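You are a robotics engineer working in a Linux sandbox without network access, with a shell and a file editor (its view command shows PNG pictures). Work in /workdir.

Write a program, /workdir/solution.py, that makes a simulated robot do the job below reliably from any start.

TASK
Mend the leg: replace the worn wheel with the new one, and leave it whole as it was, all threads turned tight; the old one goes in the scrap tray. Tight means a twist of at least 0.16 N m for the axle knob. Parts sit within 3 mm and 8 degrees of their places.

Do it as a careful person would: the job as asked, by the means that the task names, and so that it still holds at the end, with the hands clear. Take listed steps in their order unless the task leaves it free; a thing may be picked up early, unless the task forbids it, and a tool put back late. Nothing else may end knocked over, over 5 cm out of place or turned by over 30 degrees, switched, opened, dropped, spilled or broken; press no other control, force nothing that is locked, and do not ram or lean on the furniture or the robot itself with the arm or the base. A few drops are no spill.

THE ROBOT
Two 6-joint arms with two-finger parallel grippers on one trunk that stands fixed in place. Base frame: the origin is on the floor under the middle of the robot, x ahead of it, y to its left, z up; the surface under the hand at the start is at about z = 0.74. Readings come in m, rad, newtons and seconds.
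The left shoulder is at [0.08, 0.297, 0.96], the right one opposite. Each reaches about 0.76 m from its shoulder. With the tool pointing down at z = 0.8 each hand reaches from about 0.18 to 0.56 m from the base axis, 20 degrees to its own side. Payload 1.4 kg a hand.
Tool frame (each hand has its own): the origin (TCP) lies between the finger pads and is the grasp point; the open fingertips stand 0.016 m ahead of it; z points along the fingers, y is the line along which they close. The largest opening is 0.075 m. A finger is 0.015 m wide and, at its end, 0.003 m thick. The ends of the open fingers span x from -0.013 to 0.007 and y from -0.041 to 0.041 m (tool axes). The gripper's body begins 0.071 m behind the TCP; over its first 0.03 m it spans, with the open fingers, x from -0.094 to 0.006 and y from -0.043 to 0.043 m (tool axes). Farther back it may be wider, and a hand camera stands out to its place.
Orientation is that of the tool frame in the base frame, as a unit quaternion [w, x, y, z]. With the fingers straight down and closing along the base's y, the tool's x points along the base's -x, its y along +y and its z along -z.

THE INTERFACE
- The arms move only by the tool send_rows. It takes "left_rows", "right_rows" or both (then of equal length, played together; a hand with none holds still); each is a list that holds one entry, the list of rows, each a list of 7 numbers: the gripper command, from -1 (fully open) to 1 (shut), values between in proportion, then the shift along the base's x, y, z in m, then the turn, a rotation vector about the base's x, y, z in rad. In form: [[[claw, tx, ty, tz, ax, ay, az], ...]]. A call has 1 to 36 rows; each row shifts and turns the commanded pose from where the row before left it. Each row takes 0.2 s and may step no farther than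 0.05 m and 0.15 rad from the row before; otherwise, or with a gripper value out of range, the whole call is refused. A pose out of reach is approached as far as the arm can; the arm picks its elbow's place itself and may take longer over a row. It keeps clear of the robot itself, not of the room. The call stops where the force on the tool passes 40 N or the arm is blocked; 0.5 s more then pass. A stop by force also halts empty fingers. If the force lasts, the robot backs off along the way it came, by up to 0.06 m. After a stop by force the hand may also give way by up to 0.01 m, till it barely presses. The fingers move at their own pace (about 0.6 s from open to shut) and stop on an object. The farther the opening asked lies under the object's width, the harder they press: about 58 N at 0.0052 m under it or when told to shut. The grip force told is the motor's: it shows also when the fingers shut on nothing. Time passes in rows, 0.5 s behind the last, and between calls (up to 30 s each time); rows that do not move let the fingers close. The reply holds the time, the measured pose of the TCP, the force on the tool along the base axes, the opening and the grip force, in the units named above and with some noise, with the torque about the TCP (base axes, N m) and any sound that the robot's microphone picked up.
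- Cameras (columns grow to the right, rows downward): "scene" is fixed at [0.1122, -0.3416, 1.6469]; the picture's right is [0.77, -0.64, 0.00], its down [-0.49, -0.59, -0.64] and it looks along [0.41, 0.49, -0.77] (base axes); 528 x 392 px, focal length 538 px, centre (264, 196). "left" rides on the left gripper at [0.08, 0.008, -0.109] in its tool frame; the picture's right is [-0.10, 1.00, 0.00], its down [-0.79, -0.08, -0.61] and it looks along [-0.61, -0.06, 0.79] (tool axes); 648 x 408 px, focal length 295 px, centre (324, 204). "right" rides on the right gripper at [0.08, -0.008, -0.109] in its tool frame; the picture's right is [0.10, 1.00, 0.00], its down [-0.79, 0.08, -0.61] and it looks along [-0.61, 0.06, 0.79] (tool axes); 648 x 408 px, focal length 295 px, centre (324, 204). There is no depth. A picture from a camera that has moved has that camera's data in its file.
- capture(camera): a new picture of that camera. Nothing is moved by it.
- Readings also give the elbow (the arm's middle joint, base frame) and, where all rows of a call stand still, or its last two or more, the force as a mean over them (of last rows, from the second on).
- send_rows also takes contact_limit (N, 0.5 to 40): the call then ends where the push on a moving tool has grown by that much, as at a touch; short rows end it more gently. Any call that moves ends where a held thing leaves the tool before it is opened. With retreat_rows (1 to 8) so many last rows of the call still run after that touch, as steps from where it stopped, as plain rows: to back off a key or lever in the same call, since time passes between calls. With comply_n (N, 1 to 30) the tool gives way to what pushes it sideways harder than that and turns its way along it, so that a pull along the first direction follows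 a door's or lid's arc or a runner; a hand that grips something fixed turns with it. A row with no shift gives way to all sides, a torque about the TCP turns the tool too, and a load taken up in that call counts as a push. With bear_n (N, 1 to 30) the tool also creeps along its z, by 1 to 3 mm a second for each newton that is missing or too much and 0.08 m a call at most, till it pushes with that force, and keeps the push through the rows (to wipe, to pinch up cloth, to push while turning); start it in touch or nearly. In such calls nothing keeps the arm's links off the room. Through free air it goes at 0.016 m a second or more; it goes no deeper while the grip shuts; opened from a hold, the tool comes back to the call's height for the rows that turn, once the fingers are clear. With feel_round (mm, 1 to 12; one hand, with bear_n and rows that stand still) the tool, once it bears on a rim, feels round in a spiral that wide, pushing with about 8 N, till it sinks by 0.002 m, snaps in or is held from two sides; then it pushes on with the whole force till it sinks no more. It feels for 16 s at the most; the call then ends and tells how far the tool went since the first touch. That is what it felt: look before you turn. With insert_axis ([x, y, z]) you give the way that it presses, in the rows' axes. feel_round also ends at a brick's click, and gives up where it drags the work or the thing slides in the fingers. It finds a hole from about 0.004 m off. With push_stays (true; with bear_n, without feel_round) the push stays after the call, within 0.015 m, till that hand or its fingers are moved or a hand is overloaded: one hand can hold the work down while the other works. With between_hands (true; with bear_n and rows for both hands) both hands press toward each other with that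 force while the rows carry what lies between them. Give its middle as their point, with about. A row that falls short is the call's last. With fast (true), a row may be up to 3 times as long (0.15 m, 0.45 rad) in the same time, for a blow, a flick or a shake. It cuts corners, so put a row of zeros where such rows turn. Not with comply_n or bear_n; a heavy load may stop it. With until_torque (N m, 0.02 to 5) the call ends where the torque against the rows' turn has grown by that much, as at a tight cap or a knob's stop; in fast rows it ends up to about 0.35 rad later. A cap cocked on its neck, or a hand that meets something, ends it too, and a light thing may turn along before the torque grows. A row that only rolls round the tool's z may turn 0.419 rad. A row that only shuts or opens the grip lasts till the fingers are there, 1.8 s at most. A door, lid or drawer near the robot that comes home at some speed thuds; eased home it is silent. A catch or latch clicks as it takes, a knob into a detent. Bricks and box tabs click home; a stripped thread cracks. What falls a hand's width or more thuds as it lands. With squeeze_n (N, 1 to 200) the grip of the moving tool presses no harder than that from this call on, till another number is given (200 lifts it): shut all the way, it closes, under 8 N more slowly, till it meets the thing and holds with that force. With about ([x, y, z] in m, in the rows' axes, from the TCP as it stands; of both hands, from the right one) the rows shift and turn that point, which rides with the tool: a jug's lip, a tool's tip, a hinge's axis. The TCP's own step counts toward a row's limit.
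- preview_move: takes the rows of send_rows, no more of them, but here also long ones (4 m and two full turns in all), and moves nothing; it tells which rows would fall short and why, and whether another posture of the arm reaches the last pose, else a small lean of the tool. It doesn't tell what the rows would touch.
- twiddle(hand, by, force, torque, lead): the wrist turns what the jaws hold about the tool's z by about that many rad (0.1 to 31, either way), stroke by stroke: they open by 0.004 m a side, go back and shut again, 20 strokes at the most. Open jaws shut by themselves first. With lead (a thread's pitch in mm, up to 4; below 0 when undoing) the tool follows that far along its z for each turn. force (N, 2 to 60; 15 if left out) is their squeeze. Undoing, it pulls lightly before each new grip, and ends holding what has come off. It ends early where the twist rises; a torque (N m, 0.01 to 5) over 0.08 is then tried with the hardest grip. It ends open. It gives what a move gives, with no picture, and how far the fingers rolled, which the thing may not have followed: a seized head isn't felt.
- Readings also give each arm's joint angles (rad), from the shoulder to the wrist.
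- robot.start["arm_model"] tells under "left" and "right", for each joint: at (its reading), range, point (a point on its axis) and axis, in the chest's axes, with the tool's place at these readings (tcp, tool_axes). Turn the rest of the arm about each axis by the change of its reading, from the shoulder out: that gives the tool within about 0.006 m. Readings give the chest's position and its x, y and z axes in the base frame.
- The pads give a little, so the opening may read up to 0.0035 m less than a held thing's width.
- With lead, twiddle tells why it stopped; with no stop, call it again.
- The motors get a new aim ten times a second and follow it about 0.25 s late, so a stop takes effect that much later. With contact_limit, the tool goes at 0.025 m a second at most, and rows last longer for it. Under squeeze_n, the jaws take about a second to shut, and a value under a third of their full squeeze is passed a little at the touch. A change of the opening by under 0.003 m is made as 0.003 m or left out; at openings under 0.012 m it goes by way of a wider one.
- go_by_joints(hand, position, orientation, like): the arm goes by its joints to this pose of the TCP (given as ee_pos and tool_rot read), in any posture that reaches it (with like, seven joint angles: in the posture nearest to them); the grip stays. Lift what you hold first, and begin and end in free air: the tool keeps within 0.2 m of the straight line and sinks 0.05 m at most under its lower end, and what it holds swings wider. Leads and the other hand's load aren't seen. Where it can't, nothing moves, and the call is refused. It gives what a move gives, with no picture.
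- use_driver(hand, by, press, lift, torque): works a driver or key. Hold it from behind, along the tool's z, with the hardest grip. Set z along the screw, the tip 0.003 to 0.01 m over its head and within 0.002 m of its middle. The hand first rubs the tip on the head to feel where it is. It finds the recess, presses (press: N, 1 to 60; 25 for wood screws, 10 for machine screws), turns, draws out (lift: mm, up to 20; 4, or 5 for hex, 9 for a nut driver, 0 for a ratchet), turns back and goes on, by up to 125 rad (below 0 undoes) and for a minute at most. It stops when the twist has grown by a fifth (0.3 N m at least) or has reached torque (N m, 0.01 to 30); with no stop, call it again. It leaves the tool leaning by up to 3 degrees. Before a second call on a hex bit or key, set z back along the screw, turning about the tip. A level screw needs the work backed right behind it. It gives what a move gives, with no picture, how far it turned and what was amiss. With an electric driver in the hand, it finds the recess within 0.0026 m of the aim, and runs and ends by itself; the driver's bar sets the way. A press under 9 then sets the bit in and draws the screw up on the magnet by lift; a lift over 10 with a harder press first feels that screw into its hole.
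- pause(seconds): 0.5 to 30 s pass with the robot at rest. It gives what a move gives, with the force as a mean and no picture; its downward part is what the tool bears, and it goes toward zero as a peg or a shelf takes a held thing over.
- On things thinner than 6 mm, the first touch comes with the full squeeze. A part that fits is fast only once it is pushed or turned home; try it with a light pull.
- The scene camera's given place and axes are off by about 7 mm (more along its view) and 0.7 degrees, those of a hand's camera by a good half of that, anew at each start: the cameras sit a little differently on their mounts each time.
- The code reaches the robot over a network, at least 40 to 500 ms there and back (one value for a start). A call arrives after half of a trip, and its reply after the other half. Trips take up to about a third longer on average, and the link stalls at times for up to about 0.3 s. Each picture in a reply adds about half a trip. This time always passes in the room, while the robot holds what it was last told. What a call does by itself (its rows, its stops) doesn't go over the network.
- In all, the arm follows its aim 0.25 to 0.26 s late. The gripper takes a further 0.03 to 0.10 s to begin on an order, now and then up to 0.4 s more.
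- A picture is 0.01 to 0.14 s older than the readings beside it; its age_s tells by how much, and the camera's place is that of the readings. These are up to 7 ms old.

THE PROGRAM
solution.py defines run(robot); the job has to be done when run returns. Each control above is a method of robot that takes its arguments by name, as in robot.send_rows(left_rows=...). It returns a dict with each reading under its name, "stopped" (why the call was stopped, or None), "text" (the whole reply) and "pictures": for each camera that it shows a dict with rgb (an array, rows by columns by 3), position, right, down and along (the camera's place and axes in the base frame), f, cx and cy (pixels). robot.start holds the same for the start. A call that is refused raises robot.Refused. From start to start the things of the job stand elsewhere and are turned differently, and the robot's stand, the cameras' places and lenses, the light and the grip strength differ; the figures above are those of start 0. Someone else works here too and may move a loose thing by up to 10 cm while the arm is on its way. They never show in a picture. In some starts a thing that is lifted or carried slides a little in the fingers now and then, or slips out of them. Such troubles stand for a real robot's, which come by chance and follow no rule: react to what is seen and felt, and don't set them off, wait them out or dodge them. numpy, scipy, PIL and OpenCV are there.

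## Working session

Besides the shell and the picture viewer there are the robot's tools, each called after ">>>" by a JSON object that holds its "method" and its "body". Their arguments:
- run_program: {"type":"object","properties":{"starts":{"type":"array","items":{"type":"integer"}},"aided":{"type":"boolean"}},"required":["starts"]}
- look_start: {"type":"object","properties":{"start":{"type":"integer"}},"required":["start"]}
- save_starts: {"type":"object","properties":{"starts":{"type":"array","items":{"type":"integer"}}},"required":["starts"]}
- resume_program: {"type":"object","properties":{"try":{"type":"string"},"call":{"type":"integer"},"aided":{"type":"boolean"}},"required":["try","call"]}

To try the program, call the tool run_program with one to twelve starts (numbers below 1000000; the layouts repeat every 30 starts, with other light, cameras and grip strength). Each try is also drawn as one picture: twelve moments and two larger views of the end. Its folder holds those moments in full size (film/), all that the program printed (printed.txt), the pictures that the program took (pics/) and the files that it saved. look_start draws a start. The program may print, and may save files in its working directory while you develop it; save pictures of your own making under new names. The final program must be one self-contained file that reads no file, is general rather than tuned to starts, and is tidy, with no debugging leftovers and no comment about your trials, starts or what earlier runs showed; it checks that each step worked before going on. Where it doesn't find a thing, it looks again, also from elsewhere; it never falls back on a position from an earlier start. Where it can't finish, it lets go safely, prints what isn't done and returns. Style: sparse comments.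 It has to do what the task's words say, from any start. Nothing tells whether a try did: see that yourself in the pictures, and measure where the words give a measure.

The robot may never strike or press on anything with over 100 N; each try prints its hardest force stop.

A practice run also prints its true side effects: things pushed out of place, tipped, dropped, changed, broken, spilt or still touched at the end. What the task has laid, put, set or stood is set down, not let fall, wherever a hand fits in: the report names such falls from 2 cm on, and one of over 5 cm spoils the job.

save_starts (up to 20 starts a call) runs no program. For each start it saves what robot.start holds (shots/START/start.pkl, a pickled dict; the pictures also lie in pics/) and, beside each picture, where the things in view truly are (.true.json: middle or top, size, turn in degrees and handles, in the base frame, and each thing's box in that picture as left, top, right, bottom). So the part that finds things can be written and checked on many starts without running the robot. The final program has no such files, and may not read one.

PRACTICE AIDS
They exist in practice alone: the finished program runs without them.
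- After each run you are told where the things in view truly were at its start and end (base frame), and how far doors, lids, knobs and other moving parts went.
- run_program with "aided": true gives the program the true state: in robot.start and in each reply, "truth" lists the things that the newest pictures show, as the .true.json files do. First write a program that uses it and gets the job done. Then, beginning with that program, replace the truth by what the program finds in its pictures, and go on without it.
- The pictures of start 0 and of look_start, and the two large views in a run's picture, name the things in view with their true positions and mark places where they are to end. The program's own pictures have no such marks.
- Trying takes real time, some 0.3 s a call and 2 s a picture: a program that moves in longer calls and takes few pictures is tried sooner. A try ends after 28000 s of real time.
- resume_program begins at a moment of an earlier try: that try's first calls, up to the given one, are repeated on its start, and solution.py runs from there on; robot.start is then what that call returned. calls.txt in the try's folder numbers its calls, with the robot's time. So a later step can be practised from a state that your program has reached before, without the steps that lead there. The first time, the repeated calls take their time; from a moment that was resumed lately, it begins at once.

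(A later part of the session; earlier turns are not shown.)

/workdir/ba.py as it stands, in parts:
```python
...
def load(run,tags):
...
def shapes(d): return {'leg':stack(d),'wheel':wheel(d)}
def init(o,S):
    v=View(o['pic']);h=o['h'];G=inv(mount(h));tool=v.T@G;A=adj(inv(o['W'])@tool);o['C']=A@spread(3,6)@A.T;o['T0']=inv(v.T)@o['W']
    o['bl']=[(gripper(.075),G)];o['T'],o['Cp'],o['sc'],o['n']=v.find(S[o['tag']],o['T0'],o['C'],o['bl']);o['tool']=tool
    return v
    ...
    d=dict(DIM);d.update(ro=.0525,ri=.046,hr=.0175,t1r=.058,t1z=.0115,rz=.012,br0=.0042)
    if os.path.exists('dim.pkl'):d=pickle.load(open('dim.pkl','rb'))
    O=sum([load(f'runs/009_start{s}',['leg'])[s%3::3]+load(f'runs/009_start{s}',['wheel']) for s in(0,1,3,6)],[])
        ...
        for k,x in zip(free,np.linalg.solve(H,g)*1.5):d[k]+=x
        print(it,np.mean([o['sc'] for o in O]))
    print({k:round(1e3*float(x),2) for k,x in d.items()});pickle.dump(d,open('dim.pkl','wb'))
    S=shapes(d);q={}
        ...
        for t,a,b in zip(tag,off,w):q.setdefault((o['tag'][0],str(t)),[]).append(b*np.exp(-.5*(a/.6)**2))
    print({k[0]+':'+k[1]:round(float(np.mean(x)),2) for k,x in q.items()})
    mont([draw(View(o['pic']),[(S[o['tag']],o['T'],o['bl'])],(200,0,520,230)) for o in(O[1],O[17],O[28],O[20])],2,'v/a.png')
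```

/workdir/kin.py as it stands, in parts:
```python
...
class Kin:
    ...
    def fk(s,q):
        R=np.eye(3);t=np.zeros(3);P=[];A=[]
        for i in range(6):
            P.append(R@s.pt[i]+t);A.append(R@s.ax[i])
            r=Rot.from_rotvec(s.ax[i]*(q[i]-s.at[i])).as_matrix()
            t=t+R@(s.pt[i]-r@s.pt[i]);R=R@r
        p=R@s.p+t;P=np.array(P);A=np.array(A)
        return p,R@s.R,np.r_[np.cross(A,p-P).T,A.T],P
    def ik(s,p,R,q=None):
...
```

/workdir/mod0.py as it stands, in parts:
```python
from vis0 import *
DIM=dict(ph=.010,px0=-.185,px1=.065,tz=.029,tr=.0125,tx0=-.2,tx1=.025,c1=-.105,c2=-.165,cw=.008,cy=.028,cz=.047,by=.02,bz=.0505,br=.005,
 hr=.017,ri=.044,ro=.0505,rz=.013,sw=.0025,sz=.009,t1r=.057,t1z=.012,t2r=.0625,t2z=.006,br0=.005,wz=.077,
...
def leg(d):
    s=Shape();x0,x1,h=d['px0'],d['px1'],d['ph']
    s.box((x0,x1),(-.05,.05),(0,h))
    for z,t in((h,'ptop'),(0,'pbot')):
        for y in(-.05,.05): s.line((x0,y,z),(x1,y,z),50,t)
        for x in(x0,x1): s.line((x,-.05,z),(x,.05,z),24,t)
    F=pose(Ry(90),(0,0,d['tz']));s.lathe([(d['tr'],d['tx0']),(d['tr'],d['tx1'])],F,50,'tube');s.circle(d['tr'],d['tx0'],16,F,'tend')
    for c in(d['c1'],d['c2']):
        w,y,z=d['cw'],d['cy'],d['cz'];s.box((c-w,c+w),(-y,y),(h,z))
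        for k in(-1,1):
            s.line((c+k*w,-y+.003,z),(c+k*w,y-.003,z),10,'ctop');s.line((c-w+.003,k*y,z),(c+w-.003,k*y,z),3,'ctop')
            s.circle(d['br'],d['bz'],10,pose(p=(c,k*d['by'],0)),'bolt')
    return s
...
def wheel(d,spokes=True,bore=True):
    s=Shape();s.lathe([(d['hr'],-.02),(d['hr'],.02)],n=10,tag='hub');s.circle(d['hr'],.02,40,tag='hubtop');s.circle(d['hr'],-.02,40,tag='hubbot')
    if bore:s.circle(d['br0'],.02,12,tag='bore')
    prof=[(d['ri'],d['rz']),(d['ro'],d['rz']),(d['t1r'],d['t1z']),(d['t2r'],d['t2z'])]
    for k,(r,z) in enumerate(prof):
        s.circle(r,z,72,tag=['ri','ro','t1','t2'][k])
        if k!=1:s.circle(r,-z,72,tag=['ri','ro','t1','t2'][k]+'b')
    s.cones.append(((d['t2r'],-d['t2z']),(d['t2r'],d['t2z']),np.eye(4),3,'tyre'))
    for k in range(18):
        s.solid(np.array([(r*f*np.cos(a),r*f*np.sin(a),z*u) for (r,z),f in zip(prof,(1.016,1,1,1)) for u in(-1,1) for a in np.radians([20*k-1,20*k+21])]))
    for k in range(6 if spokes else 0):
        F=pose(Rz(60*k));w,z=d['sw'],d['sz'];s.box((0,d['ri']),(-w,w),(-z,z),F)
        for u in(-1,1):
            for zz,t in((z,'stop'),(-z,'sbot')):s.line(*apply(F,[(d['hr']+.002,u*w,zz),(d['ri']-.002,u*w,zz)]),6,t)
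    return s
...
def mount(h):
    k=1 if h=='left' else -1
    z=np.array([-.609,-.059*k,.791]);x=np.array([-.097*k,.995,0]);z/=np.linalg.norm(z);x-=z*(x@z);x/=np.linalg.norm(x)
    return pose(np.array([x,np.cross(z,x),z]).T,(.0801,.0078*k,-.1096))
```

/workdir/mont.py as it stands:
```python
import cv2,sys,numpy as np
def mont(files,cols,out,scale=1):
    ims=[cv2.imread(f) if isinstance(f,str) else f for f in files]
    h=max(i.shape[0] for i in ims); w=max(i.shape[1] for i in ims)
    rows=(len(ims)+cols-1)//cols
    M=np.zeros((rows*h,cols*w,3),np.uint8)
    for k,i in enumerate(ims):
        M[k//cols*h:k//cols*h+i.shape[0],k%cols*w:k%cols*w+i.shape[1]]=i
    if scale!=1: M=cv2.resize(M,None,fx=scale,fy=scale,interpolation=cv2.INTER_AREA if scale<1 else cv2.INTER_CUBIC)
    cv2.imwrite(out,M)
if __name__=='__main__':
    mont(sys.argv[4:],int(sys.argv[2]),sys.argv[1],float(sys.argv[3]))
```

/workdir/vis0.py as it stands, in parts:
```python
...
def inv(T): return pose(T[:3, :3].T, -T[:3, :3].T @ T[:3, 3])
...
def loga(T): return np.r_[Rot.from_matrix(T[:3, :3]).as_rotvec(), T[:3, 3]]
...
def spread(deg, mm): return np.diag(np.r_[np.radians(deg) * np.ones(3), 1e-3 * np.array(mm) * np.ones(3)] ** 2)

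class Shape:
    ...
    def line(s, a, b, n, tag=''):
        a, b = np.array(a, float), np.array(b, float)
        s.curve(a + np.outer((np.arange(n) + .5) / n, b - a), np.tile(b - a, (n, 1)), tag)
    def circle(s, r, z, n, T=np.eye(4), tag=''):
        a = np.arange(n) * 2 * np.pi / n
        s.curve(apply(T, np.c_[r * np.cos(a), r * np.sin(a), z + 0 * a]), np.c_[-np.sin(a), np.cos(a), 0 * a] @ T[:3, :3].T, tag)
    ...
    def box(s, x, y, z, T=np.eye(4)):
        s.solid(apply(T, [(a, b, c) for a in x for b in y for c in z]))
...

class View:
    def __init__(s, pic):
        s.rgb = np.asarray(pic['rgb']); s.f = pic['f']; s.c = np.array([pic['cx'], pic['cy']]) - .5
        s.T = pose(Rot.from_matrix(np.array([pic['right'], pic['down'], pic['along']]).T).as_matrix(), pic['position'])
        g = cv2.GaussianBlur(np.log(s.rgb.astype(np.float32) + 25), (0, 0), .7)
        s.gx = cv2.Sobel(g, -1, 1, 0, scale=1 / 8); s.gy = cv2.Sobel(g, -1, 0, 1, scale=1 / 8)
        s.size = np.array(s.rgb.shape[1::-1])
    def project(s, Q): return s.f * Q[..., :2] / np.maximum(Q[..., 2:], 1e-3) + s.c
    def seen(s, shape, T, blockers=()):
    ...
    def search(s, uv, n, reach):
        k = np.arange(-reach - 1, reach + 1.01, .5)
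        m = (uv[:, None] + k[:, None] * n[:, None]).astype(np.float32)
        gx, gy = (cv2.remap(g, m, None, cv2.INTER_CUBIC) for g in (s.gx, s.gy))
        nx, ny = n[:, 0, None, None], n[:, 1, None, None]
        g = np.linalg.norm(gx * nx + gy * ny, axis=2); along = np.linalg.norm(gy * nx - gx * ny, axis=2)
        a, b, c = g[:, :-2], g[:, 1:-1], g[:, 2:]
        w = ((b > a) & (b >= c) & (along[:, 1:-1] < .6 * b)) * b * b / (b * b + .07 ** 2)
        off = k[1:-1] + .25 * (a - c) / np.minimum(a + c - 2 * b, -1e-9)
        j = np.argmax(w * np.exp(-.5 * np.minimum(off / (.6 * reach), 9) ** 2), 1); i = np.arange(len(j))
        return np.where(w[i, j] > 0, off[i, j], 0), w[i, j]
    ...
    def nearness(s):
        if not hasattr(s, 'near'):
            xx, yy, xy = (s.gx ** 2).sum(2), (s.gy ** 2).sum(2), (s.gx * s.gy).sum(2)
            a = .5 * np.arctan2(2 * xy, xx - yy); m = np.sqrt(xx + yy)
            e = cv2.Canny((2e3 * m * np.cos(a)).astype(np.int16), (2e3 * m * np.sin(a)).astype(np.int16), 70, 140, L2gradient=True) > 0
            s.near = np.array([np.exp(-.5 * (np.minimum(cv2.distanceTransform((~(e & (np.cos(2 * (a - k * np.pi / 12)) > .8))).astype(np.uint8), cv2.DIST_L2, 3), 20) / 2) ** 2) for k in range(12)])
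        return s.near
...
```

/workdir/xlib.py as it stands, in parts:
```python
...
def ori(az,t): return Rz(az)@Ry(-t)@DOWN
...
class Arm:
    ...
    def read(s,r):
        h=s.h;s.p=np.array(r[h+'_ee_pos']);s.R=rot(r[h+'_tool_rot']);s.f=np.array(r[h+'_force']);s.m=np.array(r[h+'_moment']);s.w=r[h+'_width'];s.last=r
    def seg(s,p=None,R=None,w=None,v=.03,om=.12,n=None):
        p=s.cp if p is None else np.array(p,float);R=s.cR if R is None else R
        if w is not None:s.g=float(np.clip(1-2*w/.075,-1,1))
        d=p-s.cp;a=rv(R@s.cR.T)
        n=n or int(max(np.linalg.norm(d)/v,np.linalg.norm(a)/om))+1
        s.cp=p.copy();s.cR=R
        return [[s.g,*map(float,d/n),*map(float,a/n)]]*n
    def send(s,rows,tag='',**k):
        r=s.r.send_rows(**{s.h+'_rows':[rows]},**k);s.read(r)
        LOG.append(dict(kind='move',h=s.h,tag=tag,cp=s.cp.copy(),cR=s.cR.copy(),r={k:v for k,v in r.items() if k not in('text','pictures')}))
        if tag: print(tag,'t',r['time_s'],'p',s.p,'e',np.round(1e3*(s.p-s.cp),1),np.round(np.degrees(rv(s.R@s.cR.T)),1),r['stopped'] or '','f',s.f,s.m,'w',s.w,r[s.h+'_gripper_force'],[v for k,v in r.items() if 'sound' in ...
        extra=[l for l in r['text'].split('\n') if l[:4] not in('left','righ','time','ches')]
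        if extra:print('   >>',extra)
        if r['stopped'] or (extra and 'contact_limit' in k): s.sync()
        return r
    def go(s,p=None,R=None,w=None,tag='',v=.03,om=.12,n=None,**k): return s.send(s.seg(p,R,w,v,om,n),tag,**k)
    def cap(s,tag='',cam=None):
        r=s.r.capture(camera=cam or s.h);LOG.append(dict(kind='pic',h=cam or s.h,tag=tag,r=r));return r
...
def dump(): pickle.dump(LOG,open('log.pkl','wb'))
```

View /workdir/v/a.png

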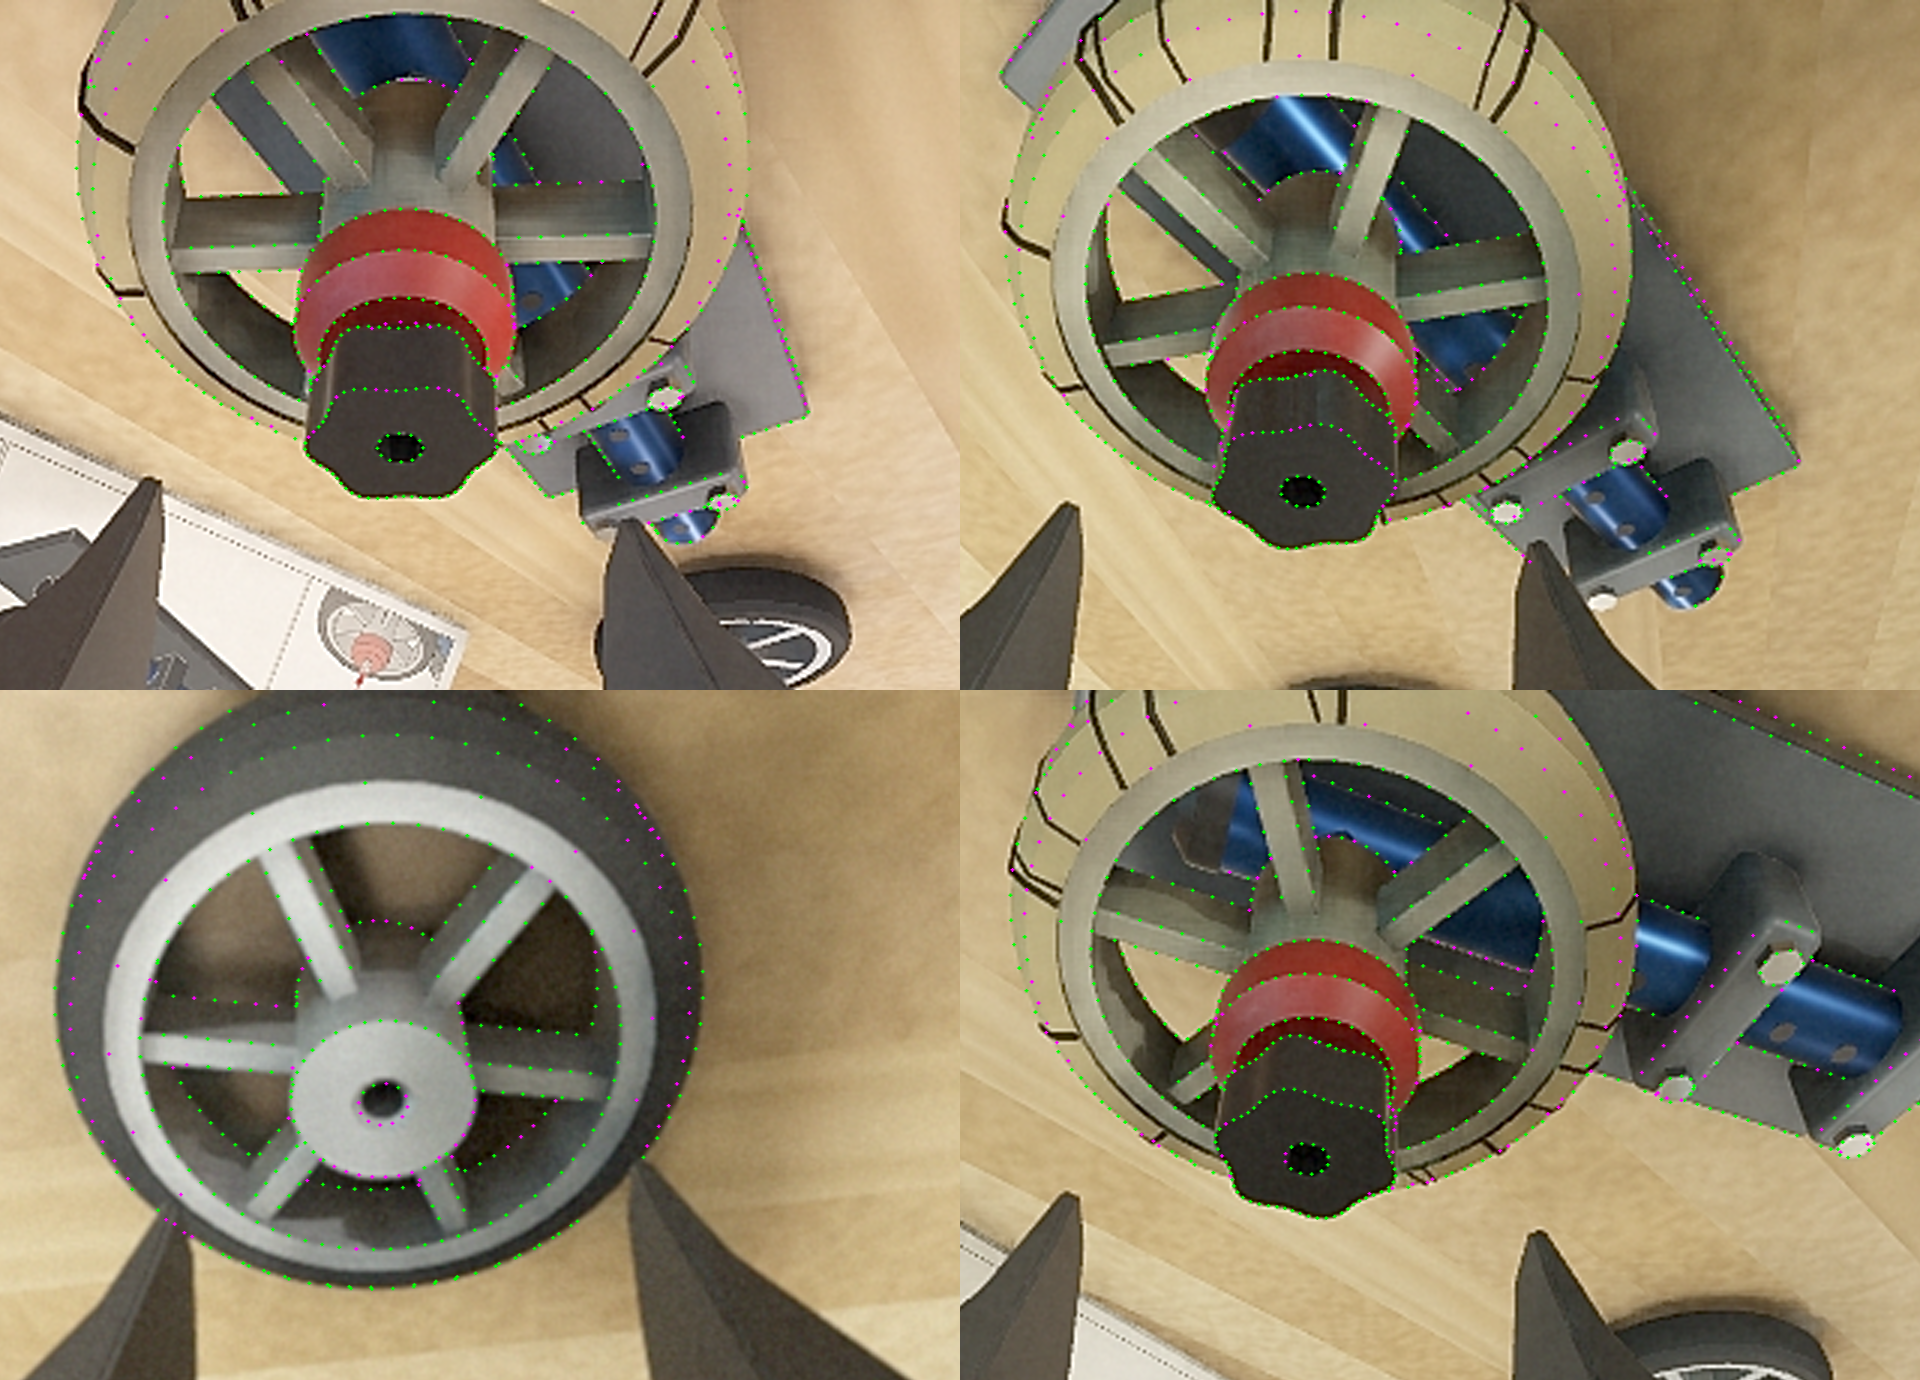

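```bash
cd /workdir; python3 - <<'E'
s=open('vis0.py').read()
s=s.replace("""        g = cv2.GaussianBlur(np.log(s.rgb.astype(np.float32) + 25), (0, 0), .7)
        s.gx = cv2.Sobel(g, -1, 1, 0, scale=1 / 8); s.gy = cv2.Sobel(g, -1, 0, 1, scale=1 / 8)
""","""        g = cv2.GaussianBlur(255*(s.rgb.astype(np.float32)/255)**GAM, (0, 0), .6)
        s.gx = cv2.Sobel(g, -1, 1, 0, scale=1 / 8); s.gy = cv2.Sobel(g, -1, 0, 1, scale=1 / 8)
        s.level = g.mean(2) + 25
""").replace("class View:","import os;GAM=float(os.environ.get('GAM',1))\nclass View:")
s=s.replace("""        w = ((b > a) & (b >= c) & (along[:, 1:-1] < .6 * b)) * b * b / (b * b + .07 ** 2)""","""        level = cv2.remap(s.level, m, None, cv2.INTER_LINEAR)[:, 1:-1]
        w = ((b > a) & (b >= c) & (along[:, 1:-1] < .6 * b)) * b * b / (b * b + (.07 * level) ** 2 + 1e-6)""")
s=s.replace("m = np.sqrt(xx + yy)","m = np.sqrt(xx + yy) / s.level")
open('vis0.py','w').write(s)
s=open('mod0.py').read()
s=s.replace("DIM=dict(","DIM=dict(pw=.05,pb=0,ro2=.0525,rz2=.011,t1r2=.0585,t1z2=.012,t2r2=.0625,t2z2=.007,")
s=s.replace("""    for z,t in((h,'ptop'),(0,'pbot')):
        for y in(-.05,.05): s.line((x0,y,z),(x1,y,z),50,t)
        for x in(x0,x1): s.line((x,-.05,z),(x,.05,z),24,t)""","""    for z,t in((h,'ptop'),(d['pb'],'pbot')):
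        for y in(-pw,pw): s.line((x0,y,z),(x1,y,z),50,t)
        for x in(x0,x1): s.line((x,-pw,z),(x,pw,z),24,t)""").replace("s.box((x0,x1),(-.05,.05),(0,h))","pw=d['pw'];s.box((x0,x1),(-pw,pw),(d['pb'],h))")
s=s.replace("    if bore:s.circle(d['br0']","    if bore:d={**d,**{k:d[k+'2'] for k in('ro','rz','t1r','t1z','t2r','t2z')}}\n    if bore:s.circle(d['br0']")
open('mod0.py','w').write(s)
s=open('ba.py').read()
s=s.replace("d=pickle.load(open('dim.pkl','rb'))","d.update(pickle.load(open('dim.pkl','rb')));d.update(px0=-.185,px1=.065,c1=-.105,c2=-.165,tx0=-.2,vh=.015)").replace("'tx1')]","'tx1','c2','vh')]").replace("pickle.dump(d,open('dim.pkl','wb'))","pickle.dump(d,open(f'dim{GAM}.pkl','wb'))").replace("        print(it,np.mean([o['sc'] for o in O]))\n","    print(it,np.mean([o['sc'] for o in O]))\n").replace("    mont([draw","    if GAM==1:mont([draw").replace("    print({k[0]","    if GAM==1:print({k[0]")
open('ba.py','w').write(s)
E
(GAM=1 python3 ba.py > v/g1.txt &  GAM=1.5 python3 ba.py > v/g2.txt; wait); cat v/g1.txt v/g2.txt
```

```text
7 0.6819611976977265
{'pw': 49.33, 'pb': -0.41, 'ro2': 52.5, 'rz2': 10.86, 't1r2': 57.78, 't1z2': 11.77, 't2r2': 61.27, 't2z2': 7.77, 'ph': 14.29, 'px0': -184.24, 'px1': 64.45, 'tz': 30.29, 'tr': 12.58, 'tx0': -199.43, 'tx1': 25.0, 'c1': -104.85, 'c2': -165.0, 'cw': 8.41, 'cy': 27.35, 'cz': 46.14, 'by': 19.93, 'bz': 51.91, 'br': 4.62, 'hr': 17.1, 'ri': 45.66, 'ro': 51.33, 'rz': 10.76, 'sw': 2.96, 'sz': 7.46, 't1r': 57.79, 't1z': 11.89, 't2r': 61.3, 't2z': 7.85, 'br0': 5.79, 'wz': 77.0, 'vr': 19.94, 'vz': 9.74, 'vt': 15.01, 'vh': 15.0, 'vb': 4.5, 'kr': 15.21, 'ka': 1.04, 'kz': 6.04, 'kh': 19.0, 'kc': 10.0, 'ar': 4.0, 'az': 126.0}
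{'l:ptop': 0.78, 'l:pbot': 0.39, 'l:tend': 0.79, 'l:ctop': 0.51, 'l:bolt': 0.71, 'l:hubbot': 0.61, 'l:ri': 0.87, 'l:rib': 0.82, 'l:t1': 0.36, 'l:t1b': 0.55, 'l:t2': 0.61, 'l:t2b': 0.53, 'l:stop': 0.76, 'l:sbot': 0.72, 'l:cbot': 0.78, 'l:cmid': 0.67, 'l:cvtop': 0.81, 'l:kbot': 0.66, 'l:ktop': 0.73, 'l:kcolb': 0.35, 'l:khole': 0.75, 'l:tube': 0.5, 'l:hub': 0.56, 'l:tyre': 0.32, 'l:cside': 0.63, 'l:hubtop': 0.7, 'l:kcol': 0.09, 'w:hubtop': 0.85, 'w:hubbot': 0.47, 'w:bore': 0.55, 'w:ri': 0.93, 'w:rib': 0.61, 'w:t1': 0.56, 'w:t2': 0.69, 'w:t2b': 0.53, 'w:stop': 0.86, 'w:sbot': 0.7, 'w:hub': 0.74, 'w:tyre': 0.12, 'w:t1b': 0.26}
7 0.6858060710771141
{'pw': 49.3, 'pb': -0.5, 'ro2': 52.5, 'rz2': 10.88, 't1r2': 57.75, 't1z2': 11.82, 't2r2': 61.26, 't2z2': 7.82, 'ph': 14.43, 'px0': -184.16, 'px1': 64.39, 'tz': 30.39, 'tr': 12.6, 'tx0': -199.37, 'tx1': 25.0, 'c1': -104.96, 'c2': -165.0, 'cw': 7.85, 'cy': 27.35, 'cz': 46.67, 'by': 19.93, 'bz': 51.93, 'br': 4.62, 'hr': 17.06, 'ri': 45.66, 'ro': 51.29, 'rz': 10.79, 'sw': 2.91, 'sz': 7.49, 't1r': 57.77, 't1z': 11.9, 't2r': 61.27, 't2z': 7.87, 'br0': 5.8, 'wz': 77.0, 'vr': 19.96, 'vz': 9.78, 'vt': 15.04, 'vh': 15.0, 'vb': 4.5, 'kr': 15.24, 'ka': 1.04, 'kz': 6.13, 'kh': 19.0, 'kc': 10.0, 'ar': 4.0, 'az': 126.0}
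```

```bash
cd /workdir; cp dim1.0.pkl dim.pkl; python3 - <<'E'
s=open('mod0.py').read()
s=s.replace("    if bore:d={**d,**{k:d[k+'2'] for k in('ro','rz','t1r','t1z','t2r','t2z')}}\n","").replace("DIM=dict(","DIM=dict(t3r=.0625,roz=.0108,")
s=s.replace("(d['ro'],d['rz']),","(d['ro'],d['roz']),")
s=s.replace("    s.cones.append(((d['t2r'],-d['t2z']),(d['t2r'],d['t2z']),np.eye(4),3,'tyre'))","""    s.circle(d['t3r'],0,72,tag='t3');prof=[prof[0],(d['t1r'],d['rz']),prof[3],(d['t3r'],1e-4)]""")
open('mod0.py','w').write(s)
s=open('ba.py').read()
s=s.replace("'c2','vh')]","'c2','vh') and k[-1]!='2']").replace("d.update(px0=-.185,px1=.065,c1=-.105,c2=-.165,tx0=-.2,vh=.015)","d.update(ro=.052)")
open('ba.py','w').write(s)
E
python3 ba.py; cp dim1.0.pkl dim.pkl
cat > err.py <<'E'
from ba import *
d=pickle.load(open('dim.pkl','rb'));S=shapes(d);out=[]
for s in sys.argv[2:]:
    for o in load(f'runs/009_start{s}',['leg','wheel']):
        init(o,S);o.pop('pic');o.pop('bl');out.append(o)
pickle.dump(out,open(sys.argv[1],'wb'))
E
(python3 err.py e1.pkl 0 1 3 & python3 err.py e2.pkl 6 9 12; wait)
cat > err2.py <<'E'
from ba import *
np.set_printoptions(suppress=True,linewidth=200,precision=1)
O=pickle.load(open('e1.pkl','rb'))+pickle.load(open('e2.pkl','rb'))
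for o in O:
    if o['run'][-2:] not in('t1',):continue
    true=o['W']@inv(o['T'])@inv(mount(o['h']));rd=o['tool']
    print(o['h'][0],o['tag'][0],'%.2f %3d'%(o['sc'],o['n']),1e3*(true-rd)[:3,3],np.degrees(loga(true@inv(rd))[:3]),np.degrees(loga(inv(rd)@true)[:3]),'sd',np.degrees(np.sqrt(np.diag(o['Cp'])[:3].max())).round(2),np.degrees(np.array(o['mv']['r'][o['h']+'_joint angles'])[[0,1,3,4,5,6]]).round())
E
python3 err2.py
```

```text
7 0.6688403983428435
{'t3r': 62.24, 'roz': 11.37, 'pw': 49.32, 'pb': -0.3, 'ro2': 52.5, 'rz2': 10.86, 't1r2': 57.78, 't1z2': 11.77, 't2r2': 61.27, 't2z2': 7.77, 'ph': 14.4, 'px0': -184.15, 'px1': 64.42, 'tz': 30.4, 'tr': 12.58, 'tx0': -199.33, 'tx1': 25.0, 'c1': -104.85, 'c2': -165.0, 'cw': 8.35, 'cy': 27.34, 'cz': 46.22, 'by': 19.93, 'bz': 51.95, 'br': 4.62, 'hr': 17.08, 'ri': 45.65, 'ro': 51.32, 'rz': 10.81, 'sw': 2.95, 'sz': 7.46, 't1r': 57.77, 't1z': 11.81, 't2r': 61.27, 't2z': 7.83, 'br0': 5.79, 'wz': 77.0, 'vr': 19.94, 'vz': 9.75, 'vt': 15.0, 'vh': 15.0, 'vb': 4.5, 'kr': 15.21, 'ka': 1.04, 'kz': 6.05, 'kh': 19.0, 'kc': 10.0, 'ar': 4.0, 'az': 126.0}
{'l:ptop': 0.78, 'l:pbot': 0.38, 'l:tend': 0.79, 'l:ctop': 0.51, 'l:bolt': 0.71, 'l:hubbot': 0.59, 'l:ri': 0.87, 'l:rib': 0.79, 'l:ro': 0.6, 'l:t1': 0.35, 'l:t1b': 0.53, 'l:t2': 0.58, 'l:t2b': 0.57, 'l:t3': 0.37, 'l:stop': 0.77, 'l:sbot': 0.71, 'l:cbot': 0.78, 'l:cmid': 0.67, 'l:cvtop': 0.81, 'l:kbot': 0.66, 'l:ktop': 0.73, 'l:kcolb': 0.36, 'l:khole': 0.75, 'l:tube': 0.5, 'l:hub': 0.56, 'l:cside': 0.63, 'l:hubtop': 0.71, 'l:kcol': 0.09, 'w:hubtop': 0.84, 'w:hubbot': 0.48, 'w:bore': 0.55, 'w:ri': 0.93, 'w:rib': 0.61, 'w:ro': 0.68, 'w:t1': 0.56, 'w:t2': 0.62, 'w:t2b': 0.61, 'w:t3': 0.5, 'w:stop': 0.87, 'w:sbot': 0.7, 'w:hub': 0.75, 'w:t1b': 0.27}
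r l 0.62 554 [-5.   1.3 -1.9] [-0.2 -0.9  1.1] [ 0.5 -0.6 -1.2] sd 0.15 [34. 21. 79. 71. 90. -0.]
r l 0.62 567 [-4.6  1.7 -2.3] [-0.5 -0.8  1.2] [ 0.3 -0.6 -1.3] sd 0.11 [34. 17. 96. 48. 95. 14.]
r l 0.65 600 [-5.3  1.5 -2.3] [-0.4 -0.7  1.3] [ 0.5 -0.4 -1.4] sd 0.09 [34. 43. 57. 70. 90.  0.]
r l 0.68 595 [-5.1  0.9 -2.5] [-0.4 -0.7  1.3] [ 0.5 -0.3 -1.4] sd 0.08 [34. 53. 44. 73. 90.  0.]
r l 0.68 524 [-4.9 -1.6 -2.6] [-0.6 -0.9  1.4] [ 0.6  0.1 -1.6] sd 0.08 [ 34.  43.  63.  59.  81. -29.]
r l 0.69 473 [-3.1 -3.6 -3.3] [-0.5 -1.1  1.2] [ 0.5  0.6 -1.5] sd 0.08 [ 32.  44.  61.  64.  71. -61.]
r l 0.68 526 [-3.8 -3.3 -2.9] [-0.6 -0.9  1.2] [ 0.7  0.1 -1.4] sd 0.08 [ 34.  43.  63.  58.  81. -30.]
r l 0.70 552 [-4.7 -0.3 -3.1] [-0.6 -0.8  1.2] [ 0.5 -0.3 -1.4] sd 0.09 [34. 42. 65. 55. 90. -0.]
r l 0.69 476 [-3.9  2.5 -2.9] [-0.6 -0.6  1.2] [ 0.2 -0.6 -1.3] sd 0.1 [35. 43. 63. 58. 99. 29.]
r l 0.72 422 [-1.8  4.2 -3.1] [-0.6 -0.5  1.2] [-0.1 -0.7 -1.2] sd 0.15 [ 36.  44.  61.  64. 109.  60.]
r l 0.69 485 [-4.8  3.6 -3.1] [-0.6 -0.6  1.4] [ 0.2 -0.6 -1.5] sd 0.09 [35. 43. 63. 59. 99. 30.]
r l 0.70 552 [-5.9  1.2 -3.1] [-0.6 -0.8  1.3] [ 0.5 -0.3 -1.6] sd 0.09 [34. 42. 65. 56. 90.  0.]
r l 0.70 492 [-5.   0.1 -3.7] [-0.8 -0.9  1.2] [ 0.4 -0.3 -1.6] sd 0.09 [35. 31. 86. 34. 90.  0.]
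r l 0.71 550 [-5.5  1.1 -3. ] [-0.6 -0.8  1.4] [ 0.5 -0.3 -1.6] sd 0.09 [34. 42. 65. 55. 90. -0.]
r l 0.62 557 [-4.6  0.2 -2.9] [-0.8 -1.2  1.1] [ 0.5 -0.5 -1.7] sd 0.12 [ 34.   2. 125.  18.  90.   0.]
r l 0.56 458 [-5.7  0.5 -2.3] [-1.1 -1.5  0.8] [ 0.8 -0.3 -1.8] sd 0.21 [ 31.  -6. 149.  -6.  81. -10.]
l l 0.56 450 [-2.5 -0.9 -0.1] [ 2.3  0.  -0.2] [-1.7  1.5  0.7] sd 0.23 [40. 20. 81. 61. 90.  0.]
l l 0.54 399 [-5.1  0.7 -2. ] [ 2.2 -0.2 -0.1] [-1.2  1.7  0.7] sd 0.22 [ 38.  17.  98.  37.  82. -14.]
l l 0.56 366 [-2.6  0.6 -1.2] [ 2.2 -0.  -0.2] [-1.5  1.4  0.7] sd 0.23 [40. 43. 58. 60. 90.  0.]
l l 0.61 357 [-2.8  0.7 -1.7] [ 2.3  0.  -0.3] [-1.6  1.5  0.8] sd 0.19 [40. 53. 45. 64. 90.  0.]
l l 0.61 348 [-0.9 -1.  -2.1] [ 2.4  0.2 -0.4] [-2.   0.6  1.3] sd 0.18 [ 42.  46.  60.  52. 103.  29.]
l l 0.62 330 [ 2.1 -1.5 -1.4] [ 2.5  0.1 -0.4] [-1.9 -0.7  1.5] sd 0.12 [ 44.  50.  51.  64. 117.  61.]
l l 0.60 344 [-1.9 -2.  -2.3] [ 2.4  0.2 -0.5] [-1.9  0.6  1.5] sd 0.16 [ 42.  45.  62.  51. 104.  29.]
l l 0.63 351 [-4.1 -0.7 -2.6] [ 2.4  0.  -0.4] [-1.5  1.6  1.1] sd 0.19 [40. 43. 65. 46. 90.  0.]
l l 0.65 364 [-5.4  1.8 -2.3] [ 2.3  0.1 -0.5] [-0.4  2.2  0.8] sd 0.17 [ 38.  45.  60.  52.  77. -29.]
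l l 0.63 336 [-4.9  4.9 -2.7] [ 2.2  0.  -0.7] [0.7 2.2 0.4] sd 0.21 [ 35.  50.  51.  65.  63. -61.]
l l 0.62 371 [-4.   4.  -2.5] [ 2.3  0.1 -0.3] [-0.5  2.2  0.6] sd 0.17 [ 38.  45.  62.  51.  76. -29.]
l l 0.62 351 [-3.   1.  -2.7] [ 2.4  0.  -0.2] [-1.5  1.6  0.9] sd 0.19 [40. 43. 67. 45. 90. -0.]
l l 0.61 324 [-3.2  0.8 -3.9] [2.3 0.  0.1] [-1.5  1.5  1. ] sd 0.19 [40. 32. 87. 23. 90.  0.]
l l 0.64 345 [-3.4  0.6 -2.3] [ 2.3  0.  -0.2] [-1.5  1.5  1. ] sd 0.2 [40. 42. 66. 46. 90.  0.]
l l 0.49 372 [-2.6  1.4 -3.3] [ 2.1 -0.2  0.1] [-1.4  1.2  1.1] sd 0.19 [ 40.   5. 127.   5.  90.   0.]
l l 0.44 356 [-0.6  1.  -4. ] [2.1 0.1 0.2] [-1.3  1.1  1.3] sd 0.18 [ 44.   1. 150. -23. 101.   8.]
l w 0.67 328 [-1.4 -4.2  1.6] [ 1.   1.2 -0.2] [-0.9  1.3  0.4] sd 0.27 [ 1. 55. 45. 70. 90. -0.]
l w 0.67 346 [-1.3 -4.3  1.4] [ 1.1  1.1 -0.2] [-1.   1.1  0.4] sd 0.2 [ 1. 56. 56. 57. 90. -0.]
l w 0.67 321 [ 1.5 -4.3 -0.3] [ 1.3  1.5 -0.1] [-1.7  0.7  0.7] sd 0.15 [  2.  48.  76.  39. 100.  29.]
l w 0.63 284 [-2.4 -6.3 -1.3] [ 1.1  1.2 -0.1] [-0.8  1.3  0.7] sd 0.18 [  1.  37. 101.   7.  90.   0.]
l w 0.61 271 [-4.4 -4.8 -0.4] [ 1.   1.  -0.1] [-0.2  1.4  0.3] sd 0.27 [ -2.  31. 106.  18.  74. -29.]
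```

```bash
cd /workdir
cat > err3.py <<'E'
from ba import *
from kin import Kin,J as JJ
from scipy.optimize import least_squares
np.set_printoptions(suppress=True,linewidth=200,precision=1)
O=pickle.load(open('e1.pkl','rb'))+pickle.load(open('e2.pkl','rb'))
for s in(0,1,3,6,9,12):
  st=pickle.load(open(f'shots/{s}/start.pkl','rb'));LG=pickle.load(open(f'runs/009_start{s}/log.pkl','rb'))
  for h in('right','left'):
    K=Kin(st['arm_model'][h],np.array(st['chest position']));X=[o for o in O if o['run']==f'runs/009_start{s}' and o['h']==h and o['sc']>.45]
    qs=[(0,np.array(st[h+'_joint angles'])[JJ])]+[(x['r']['time_s'],np.array(x['r'][h+'_joint angles'])[JJ]) for x in LG if x['kind']=='move' and x['h']==h]
    sg={};b=np.zeros(6)
    for (t0,q0),(t,q) in zip(qs,qs[1:]):b=np.clip(b+(q-q0)/.005,-1,1);sg[t]=b
    rows=[]
    for o in X:
        q=np.array(o['mv']['r'][h+'_joint angles'])[JJ];p,R,Jm,P=K.fk(q);A=Jm[3:].T
        cam=o['tool']@mount(h);true=o['W']@inv(o['T']);e=loga(inv(cam)@true)
        Rc=cam[:3,:3];Jc=np.r_[Rc.T@A.T,Rc.T@np.cross(A,cam[:3,3]-P).T]
        tau=np.zeros(6)
        for m,c,n in((1.,(P[1]+P[2])/2,2),(1.,(P[2]+P[3])/2,3),(.5,P[3],4),(1.,P[5]+R[:,2]*.04,6)):
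            tau[:n]+=m*(np.cross(c-P[:n],[0,0,-9.8])*A[:n]).sum(1)
        Aw=adj(inv(o['T'])).copy();Aw=adj(o['T'])[:,[2,3,4]]
        W=np.zeros((6,6));k=0 if o['tag']=='leg' else 3;W[:,k:k+3]=Aw
        C=adj(o['T'])@o['Cp']@adj(o['T']).T
        rows.append((e,np.c_[Jc,np.eye(6),Jc*tau,Jc*sg[o['mv']['r']['time_s']],W],C,adj(mount(h))))
    for name,pr in(('off',(3,0,0)),('+sag',(3,.3,0)),('+play',(3,.3,.3))):
        sd=np.r_[np.radians([pr[0]]*6),np.radians([.5]*3),[.004]*3,np.radians([pr[1]]*6)+1e-9,np.radians([pr[2]]*6)+1e-9,[.005,.0004,.0004]*2]
        H=np.diag(1/sd**2);g=0
        for e,B,C,M in rows:
            I=np.linalg.inv(C+inv(np.eye(4))[0,0]*np.linalg.inv(M)@spread(.05,.3)@np.linalg.inv(M).T);H=H+B.T@I@B;g=g+B.T@I@e
        x=np.linalg.solve(H,g);r=np.array([M@(e-B@x) for e,B,C,M in rows])
        print(s,h[0],name,'rms deg %.2f mm %.2f'%(np.degrees(np.sqrt((r[:,:3]**2).sum(1).mean())),1e3*np.sqrt((r[:,3:]**2).sum(1).mean())),end=' | ')
    print('\n    off',np.degrees(x[:6]),'cam',np.degrees(x[6:9]),1e3*x[9:12],'sag',np.degrees(x[13:18])*10,'play',np.degrees(x[18:24])*10)
E
python3 err3.py
```

```text
0 r off rms deg 0.19 mm 1.06 | 0 r +sag rms deg 0.19 mm 0.99 | 0 r +play rms deg 0.12 mm 0.45 | 
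    off [-0.4  0.3 -0.4  0.9 -0.3 -1.2] cam [0.2 0.2 0.2] [-3.1  0.9  1.3] sag [ 0.2  0.2  1.6  3.  -0. ] play [-1.1 -0.1  0.1  0.1 -0.   0.2]
0 l off rms deg 0.30 mm 1.15 | 0 l +sag rms deg 0.29 mm 0.99 | 0 l +play rms deg 0.28 mm 0.79 | 
    off [-0.2 -1.8  0.4 -1.3 -1.3 -3.8] cam [-0.2 -0.2 -0. ] [0.4 1.1 5.4] sag [1.  1.5 1.1 4.9 0. ] play [-0.9  0.1  0.  -0.1 -0.  -0.3]
1 r off rms deg 0.19 mm 0.82 | 1 r +sag rms deg 0.14 mm 0.83 | 1 r +play rms deg 0.10 mm 0.67 | 
    off [ 0.2 -0.9  0.3 -0.8  0.7 -1.5] cam [ 0.   0.4 -0. ] [ 3.9 -3.6 -1.8] sag [ 0.6  0.7  2.7  4.  -0. ] play [-0.7  0.1  0.4  0.5  0.2  0.3]
1 l off rms deg 0.39 mm 1.44 | 1 l +sag rms deg 0.39 mm 1.23 | 1 l +play rms deg 0.36 mm 0.85 | 
    off [ 0.3  1.8 -3.4  0.9  1.4 -0.6] cam [ 0.  -0.2  0.2] [-5.6  5.4 -3.4] sag [-0.6  5.2 -1.9  0.4  0. ] play [-0.8 -0.6 -0.6  0.2  0.8  0.2]
3 r off rms deg 0.23 mm 1.01 | 3 r +sag rms deg 0.28 mm 0.98 | 3 r +play rms deg 0.27 mm 0.98 | 
    off [ 0.   1.7 -1.2  1.   2.2  0.5] cam [ 0.1 -0.1  0. ] [-3.   4.2 -5. ] sag [-0.6  1.6 -1.   0.3  0. ] play [-0.5 -0.1  0.1 -0.2 -0.3 -0.2]
3 l off rms deg 0.36 mm 1.61 | 3 l +sag rms deg 0.34 mm 1.21 | 3 l +play rms deg 0.33 mm 1.15 | 
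    off [-0.6 -2.4 -0.4 -1.6 -1.7  1. ] cam [ 0.4 -0.1 -0.2] [-0.6 -4.1 -2.2] sag [ 1.3  4.2  5.5  2.  -0. ] play [-0.4 -0.3 -0.3  0.6 -0.1 -0.1]
6 r off rms deg 0.35 mm 0.95 | 6 r +sag rms deg 0.38 mm 0.93 | 6 r +play rms deg 0.34 mm 0.82 | 
    off [-0.2  0.5 -1.   0.6  0.4 -3. ] cam [ 0.2 -0.   0. ] [-4.3  1.7 -8.4] sag [-0.1  1.4  3.   1.8 -0. ] play [-1.2  0.   0.3  0.1 -0.3 -0.5]
6 l off rms deg 0.36 mm 1.39 | 6 l +sag rms deg 0.29 mm 1.06 | 6 l +play rms deg 0.27 mm 0.81 | 
    off [ 0.8 -2.6  1.7 -2.4  0.8 -1. ] cam [-0.4  0.4  0.3] [ 1.5  0.2 -0. ] sag [ 1.4 -0.4  4.9  3.8  0. ] play [-1.3 -0.2 -0.2  0.1 -0.7 -0.6]
9 r off rms deg 0.16 mm 1.08 | 9 r +sag rms deg 0.27 mm 1.07 | 9 r +play rms deg 0.26 mm 0.91 | 
    off [-0.5  1.3 -3.5  2.2 -0.3 -2.5] cam [-0.5  0.3  0.1] [ 0.5 -6.4  2.1] sag [-0.5  4.4  1.1  1.   0. ] play [-1.2 -0.1  0.3  0.2 -0.6 -0.6]
9 l off rms deg 0.28 mm 1.90 | 9 l +sag rms deg 0.34 mm 1.46 | 9 l +play rms deg 0.34 mm 1.18 | 
    off [-0.7  4.1 -6.8  5.3  1.2 -0.4] cam [-0.1  0.2  0.6] [-7.4  1.2  0.5] sag [-0.9  5.2  3.3 -4.   0. ] play [-1.3 -1.   0.4  3.  -2.5  0.1]
12 r off rms deg 0.21 mm 1.22 | 12 r +sag rms deg 0.19 mm 1.12 | 12 r +play rms deg 0.15 mm 0.66 | 
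    off [ 0.5 -0.9  0.4 -0.7  0.7 -0.8] cam [-0.2  0.  -0. ] [ 0.1  0.3 -1.3] sag [0.6 0.2 2.2 6.4 0. ] play [-1.  -0.   0.2  0.2  0.3  0.2]
12 l off rms deg 0.54 mm 3.14 | 12 l +sag rms deg 0.57 mm 2.64 | 12 l +play rms deg 0.60 mm 2.45 | 
    off [-0.5 -7.9  6.8 -5.3 -3.4 -1.3] cam [-0.5  0.5  0.5] [-0.6 -2.1  2.6] sag [ 3.5 -3.2 -8.2 13.4 -0. ] play [-0.7 -0.2  0.2  1.3  1.4  2. ]
```

```bash
cd /workdir
sed -n '/^J=/,/^DOWN/p' kin.py | grep -v '^DOWN' > kinpart.py
cat > x1.py <<'E'
def run(robot):
    try: main(robot)
    finally: dump()
def main(robot):
    A=Arm(robot,'right');K=Kin(robot.start['arm_model']['right'],np.array(robot.start['chest position']))
    A.go([.44,-.2,.90],ori(15,20));A.go(n=5)
    q0,_=K.ik(A.cp,A.cR)
    def to(dq,n=1,still=1):
        p,R,_,_=K.fk(q0+dq);r=A.send(A.seg(p,R,n=n)+(A.seg(n=still) if still else []))
        q,_=K.ik(A.p,A.R,q0);return (q-q0)*1e3,r
    s=np.array([1,1,-1,-1,1,1.])
    for k in list(range(0,16,2))+list(range(16,-16,-2))+list(range(-16,1,2)):
        q,r=to(s*k*1e-3);print('A',k,np.round(q*s-k,1),np.round(1e3*(A.p-A.cp),1))
    rng=np.random.default_rng(0)
    for i in range(8):
        d=rng.normal(0,.03,6);q,r=to(d,n=4,still=0);print('B',np.sign(d),np.round(q-d*1e3,1),end=' ')
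        q,r=to(d,n=5,still=0);print(np.round(q-d*1e3,1),np.round(1e3*(A.p-A.cp),1))
        to(0*d,n=4)
    for i in range(8):
        d=rng.normal(0,.03,6);to(d,n=4)
        rows=[]
        for k,a in enumerate(np.geomspace(.016,.002,8)):
            p,R,_,_=K.fk(q0+d+s*a*(-1)**k);rows+=A.seg(p,R,n=1)+A.seg(n=1)
        A.send(rows);q,r=to(d);print('C',np.round(q-d*1e3,1),np.round(1e3*(A.p-A.cp),1))
        c=A.cap()['pictures']['right'];print('   ',np.round(1e3*A.R.T@(c['position']-A.p),2))
E
cat xlib.py kinpart.py x1.py > solution.py
```

```text
(no output)
```

>>> {"method": "run_program", "body": {"starts": [4]}}

```text
start 4: the program ran to its end; ended at 126 s after 91 calls; force stops 0; side effects: none; picture: runs/010_start4/film.png
truly, at the start (base frame, m): clamped rollator leg middle [0.43, 0.009, 0.803], turned -111.0 degrees; new wheel middle [0.511, 0.272, 0.76], turned -104.0 degrees; hub cover middle [0.406, -0.054, 0.844], turned -111.0 degrees; axle knob middle [0.406, -0.054, 0.862], turned -111.0 degrees; worn wheel middle [0.406, -0.054, 0.817], turned -111.0 degrees; leg scrap top [0.479, -0.248, 0.744], turned -101.0 degrees; scrap tray middle [0.479, -0.248, 0.754], turned -101.0 degrees
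truly, at the end (base frame, m): clamped rollator leg middle [0.43, 0.009, 0.803], turned -111.0 degrees; new wheel middle [0.511, 0.272, 0.76], turned -104.0 degrees; hub cover middle [0.406, -0.054, 0.844], turned -111.0 degrees; axle knob middle [0.406, -0.054, 0.862], turned -111.0 degrees; worn wheel middle [0.406, -0.054, 0.817], turned -111.0 degrees; leg scrap top [0.479, -0.248, 0.744], turned -101.0 degrees; scrap tray middle [0.479, -0.248, 0.754], turned -101.0 degrees; rollator leg leaflet middle [0.775, -0.039, 0.873], turned -110.0 degrees
2 [ 2.   1.3 -4.3  5.   2.1  8.6] [-0.4  0.7 -1.5]
A 0 [ 4.1 -2.2 -6.9  8.   4.4 10.7] [-0.4  1.3 -0.8]
A -2 [  6.4  -3.7 -10.3   6.    5.9   2.6] [-1.9  1.2 -1.3]
A -4 [ 2.9 -1.9 -8.2  7.6  4.8  4. ] [-0.7  0.3 -1.3]
A -6 [ 4.3 -0.1 -5.1  8.4  6.7  5.5] [ 0.2  0.9 -1.1]
A -8 [-0.1  2.4 -1.1 -0.6 -0.2  4.8] [-0.6  0.1 -1.2]
A -10 [-0.2  4.1  0.2  1.9  1.1  4.8] [ 0.3  0.  -1.4]
A -12 [ 0.9  1.6 -0.2  3.7  3.   5.9] [ 0.7  0.3 -0.5]
A -14 [ 0.8 -1.1 -7.1  7.9  4.1  6. ] [-0.2 -0.2 -1.3]
A -16 [-1.6  2.8 -2.9  4.  -0.9 -1.3] [ 0.  -0.5 -1.7]
A -14 [-3.3  0.8 -4.5  1.6 -2.8 -3.1] [-0.8 -1.2 -1.5]
A -12 [-4.1 -1.2 -2.1 -0.5 -4.  -4.2] [-0.4 -1.2 -0.2]
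A -10 [-5.3 -1.1  0.8 -3.2 -4.9 -1.5] [-0.1 -1.4  0.5]
A -8 [-5.7 -2.9 -1.4 -5.2 -6.   0.2] [-1.1 -1.5  0.5]
A -6 [-3.2 -5.6 -5.9  2.6 -4.  -0.2] [-0.7 -0.8  0.5]
A -4 [-5.2 -6.6 -4.4 -1.8 -6.  -2.2] [-1.1 -1.5  1.1]
A -2 [ 1.3 -4.2 -0.7 -3.9  0.7  0.7] [-1.   0.2  1.2]
A 0 [-1.9 -0.5  5.  -7.7 -3.7 -2. ] [-0.2 -0.3  1.3]
B [ 1. -1.  1.  1. -1.  1.] [ 2.7  1.7 -3.7  4.7  6.2  5. ] [ 2.7  1.6 -4.   5.1  6.2  5. ] [-0.1  0.2  0.3]
B [ 1.  1. -1. -1. -1.  1.] [ -1.5 -11.   10.9   1.3   4.6   0.4] [ -1.8 -11.1  11.    1.3   4.5   0.2] [-2.5 -2.3  1. ]
B [-1. -1. -1. -1. -1. -1.] [6.1 3.6 2.1 7.9 3.7 1.8] [6.4 3.5 1.7 8.3 3.8 2.1] [-3.   1.5 -2.3]
B [ 1.  1. -1.  1. -1.  1.] [-0.7 -6.  -0.7  1.4  4.2 -0.4] [-0.9 -6.1 -0.6  1.4  4.2 -0.6] [ 0.6 -1.   2.3]
B [ 1.  1. -1. -1. -1.  1.] [-5.9  2.4  3.7  1.7 -0.9  1.3] [-6.1  2.2  3.6  2.  -1.   1.1] [-1.  -2.7 -2. ]
B [-1. -1. -1.  1.  1.  1.] [ 0.3  3.1  5.2 -1.5 -0.2 -3.4] [ 0.6  3.1  4.8 -1.1 -0.1 -3.2] [-1.4 -0.2 -2.4]
B [-1. -1.  1.  1. -1.  1.] [ 1.6 -3.8  9.  -9.4  4.9  0.6] [ 1.6 -2.   7.2 -7.1  4.7  0.7] [-0.4 -0.3 -1.1]
B [ 1.  1.  1. -1.  1.  1.] [ 1.  -5.2  1.4  2.8 -4.1 -2.1] [ 0.8 -5.4  1.3  3.1 -4.1 -2.3] [-1.   0.6  1.5]
C [-2.4  1.9 -2.9  1.5 -2.8 -1. ] [ 0.6 -0.3  0.1]
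    [  79.52   -6.82 -109.77]
C [ 1.6  0.2  1.   2.  -0.1  0.5] [-1.   0.5 -0.4]
    [  79.65   -6.88 -110.  ]
C [ 0.5 -1.   2.2  4.8  2.4  6.6] [-1.8 -0.4 -0.5]
    [  79.58   -7.38 -109.93]
C [ 0.3 -1.1  0.7  4.4  0.6  3.2] [-1.2 -0.2  0. ]
    [  79.53   -7.23 -109.85]
C [-1.7 -3.3 -0.   2.4 -0.5  2.9] [-0.2 -0.5  1.1]
    [  79.51   -6.83 -110.  ]
C [-1.7 -3.   4.2 -1.6 -2.6 -2.3] [-0.6 -0.5  0.1]
    [  79.65   -7.49 -110.23]
C [-0.7 -3.2  5.4  1.2 -0.5  1.3] [-1.7 -0.5 -0.3]
    [  79.59   -7.02 -110.04]
C [-3.3 -0.   7.8 -5.1 -3.  -1.4] [-1.  -1.2 -2. ]
    [  79.3    -6.66 -110.14]
```

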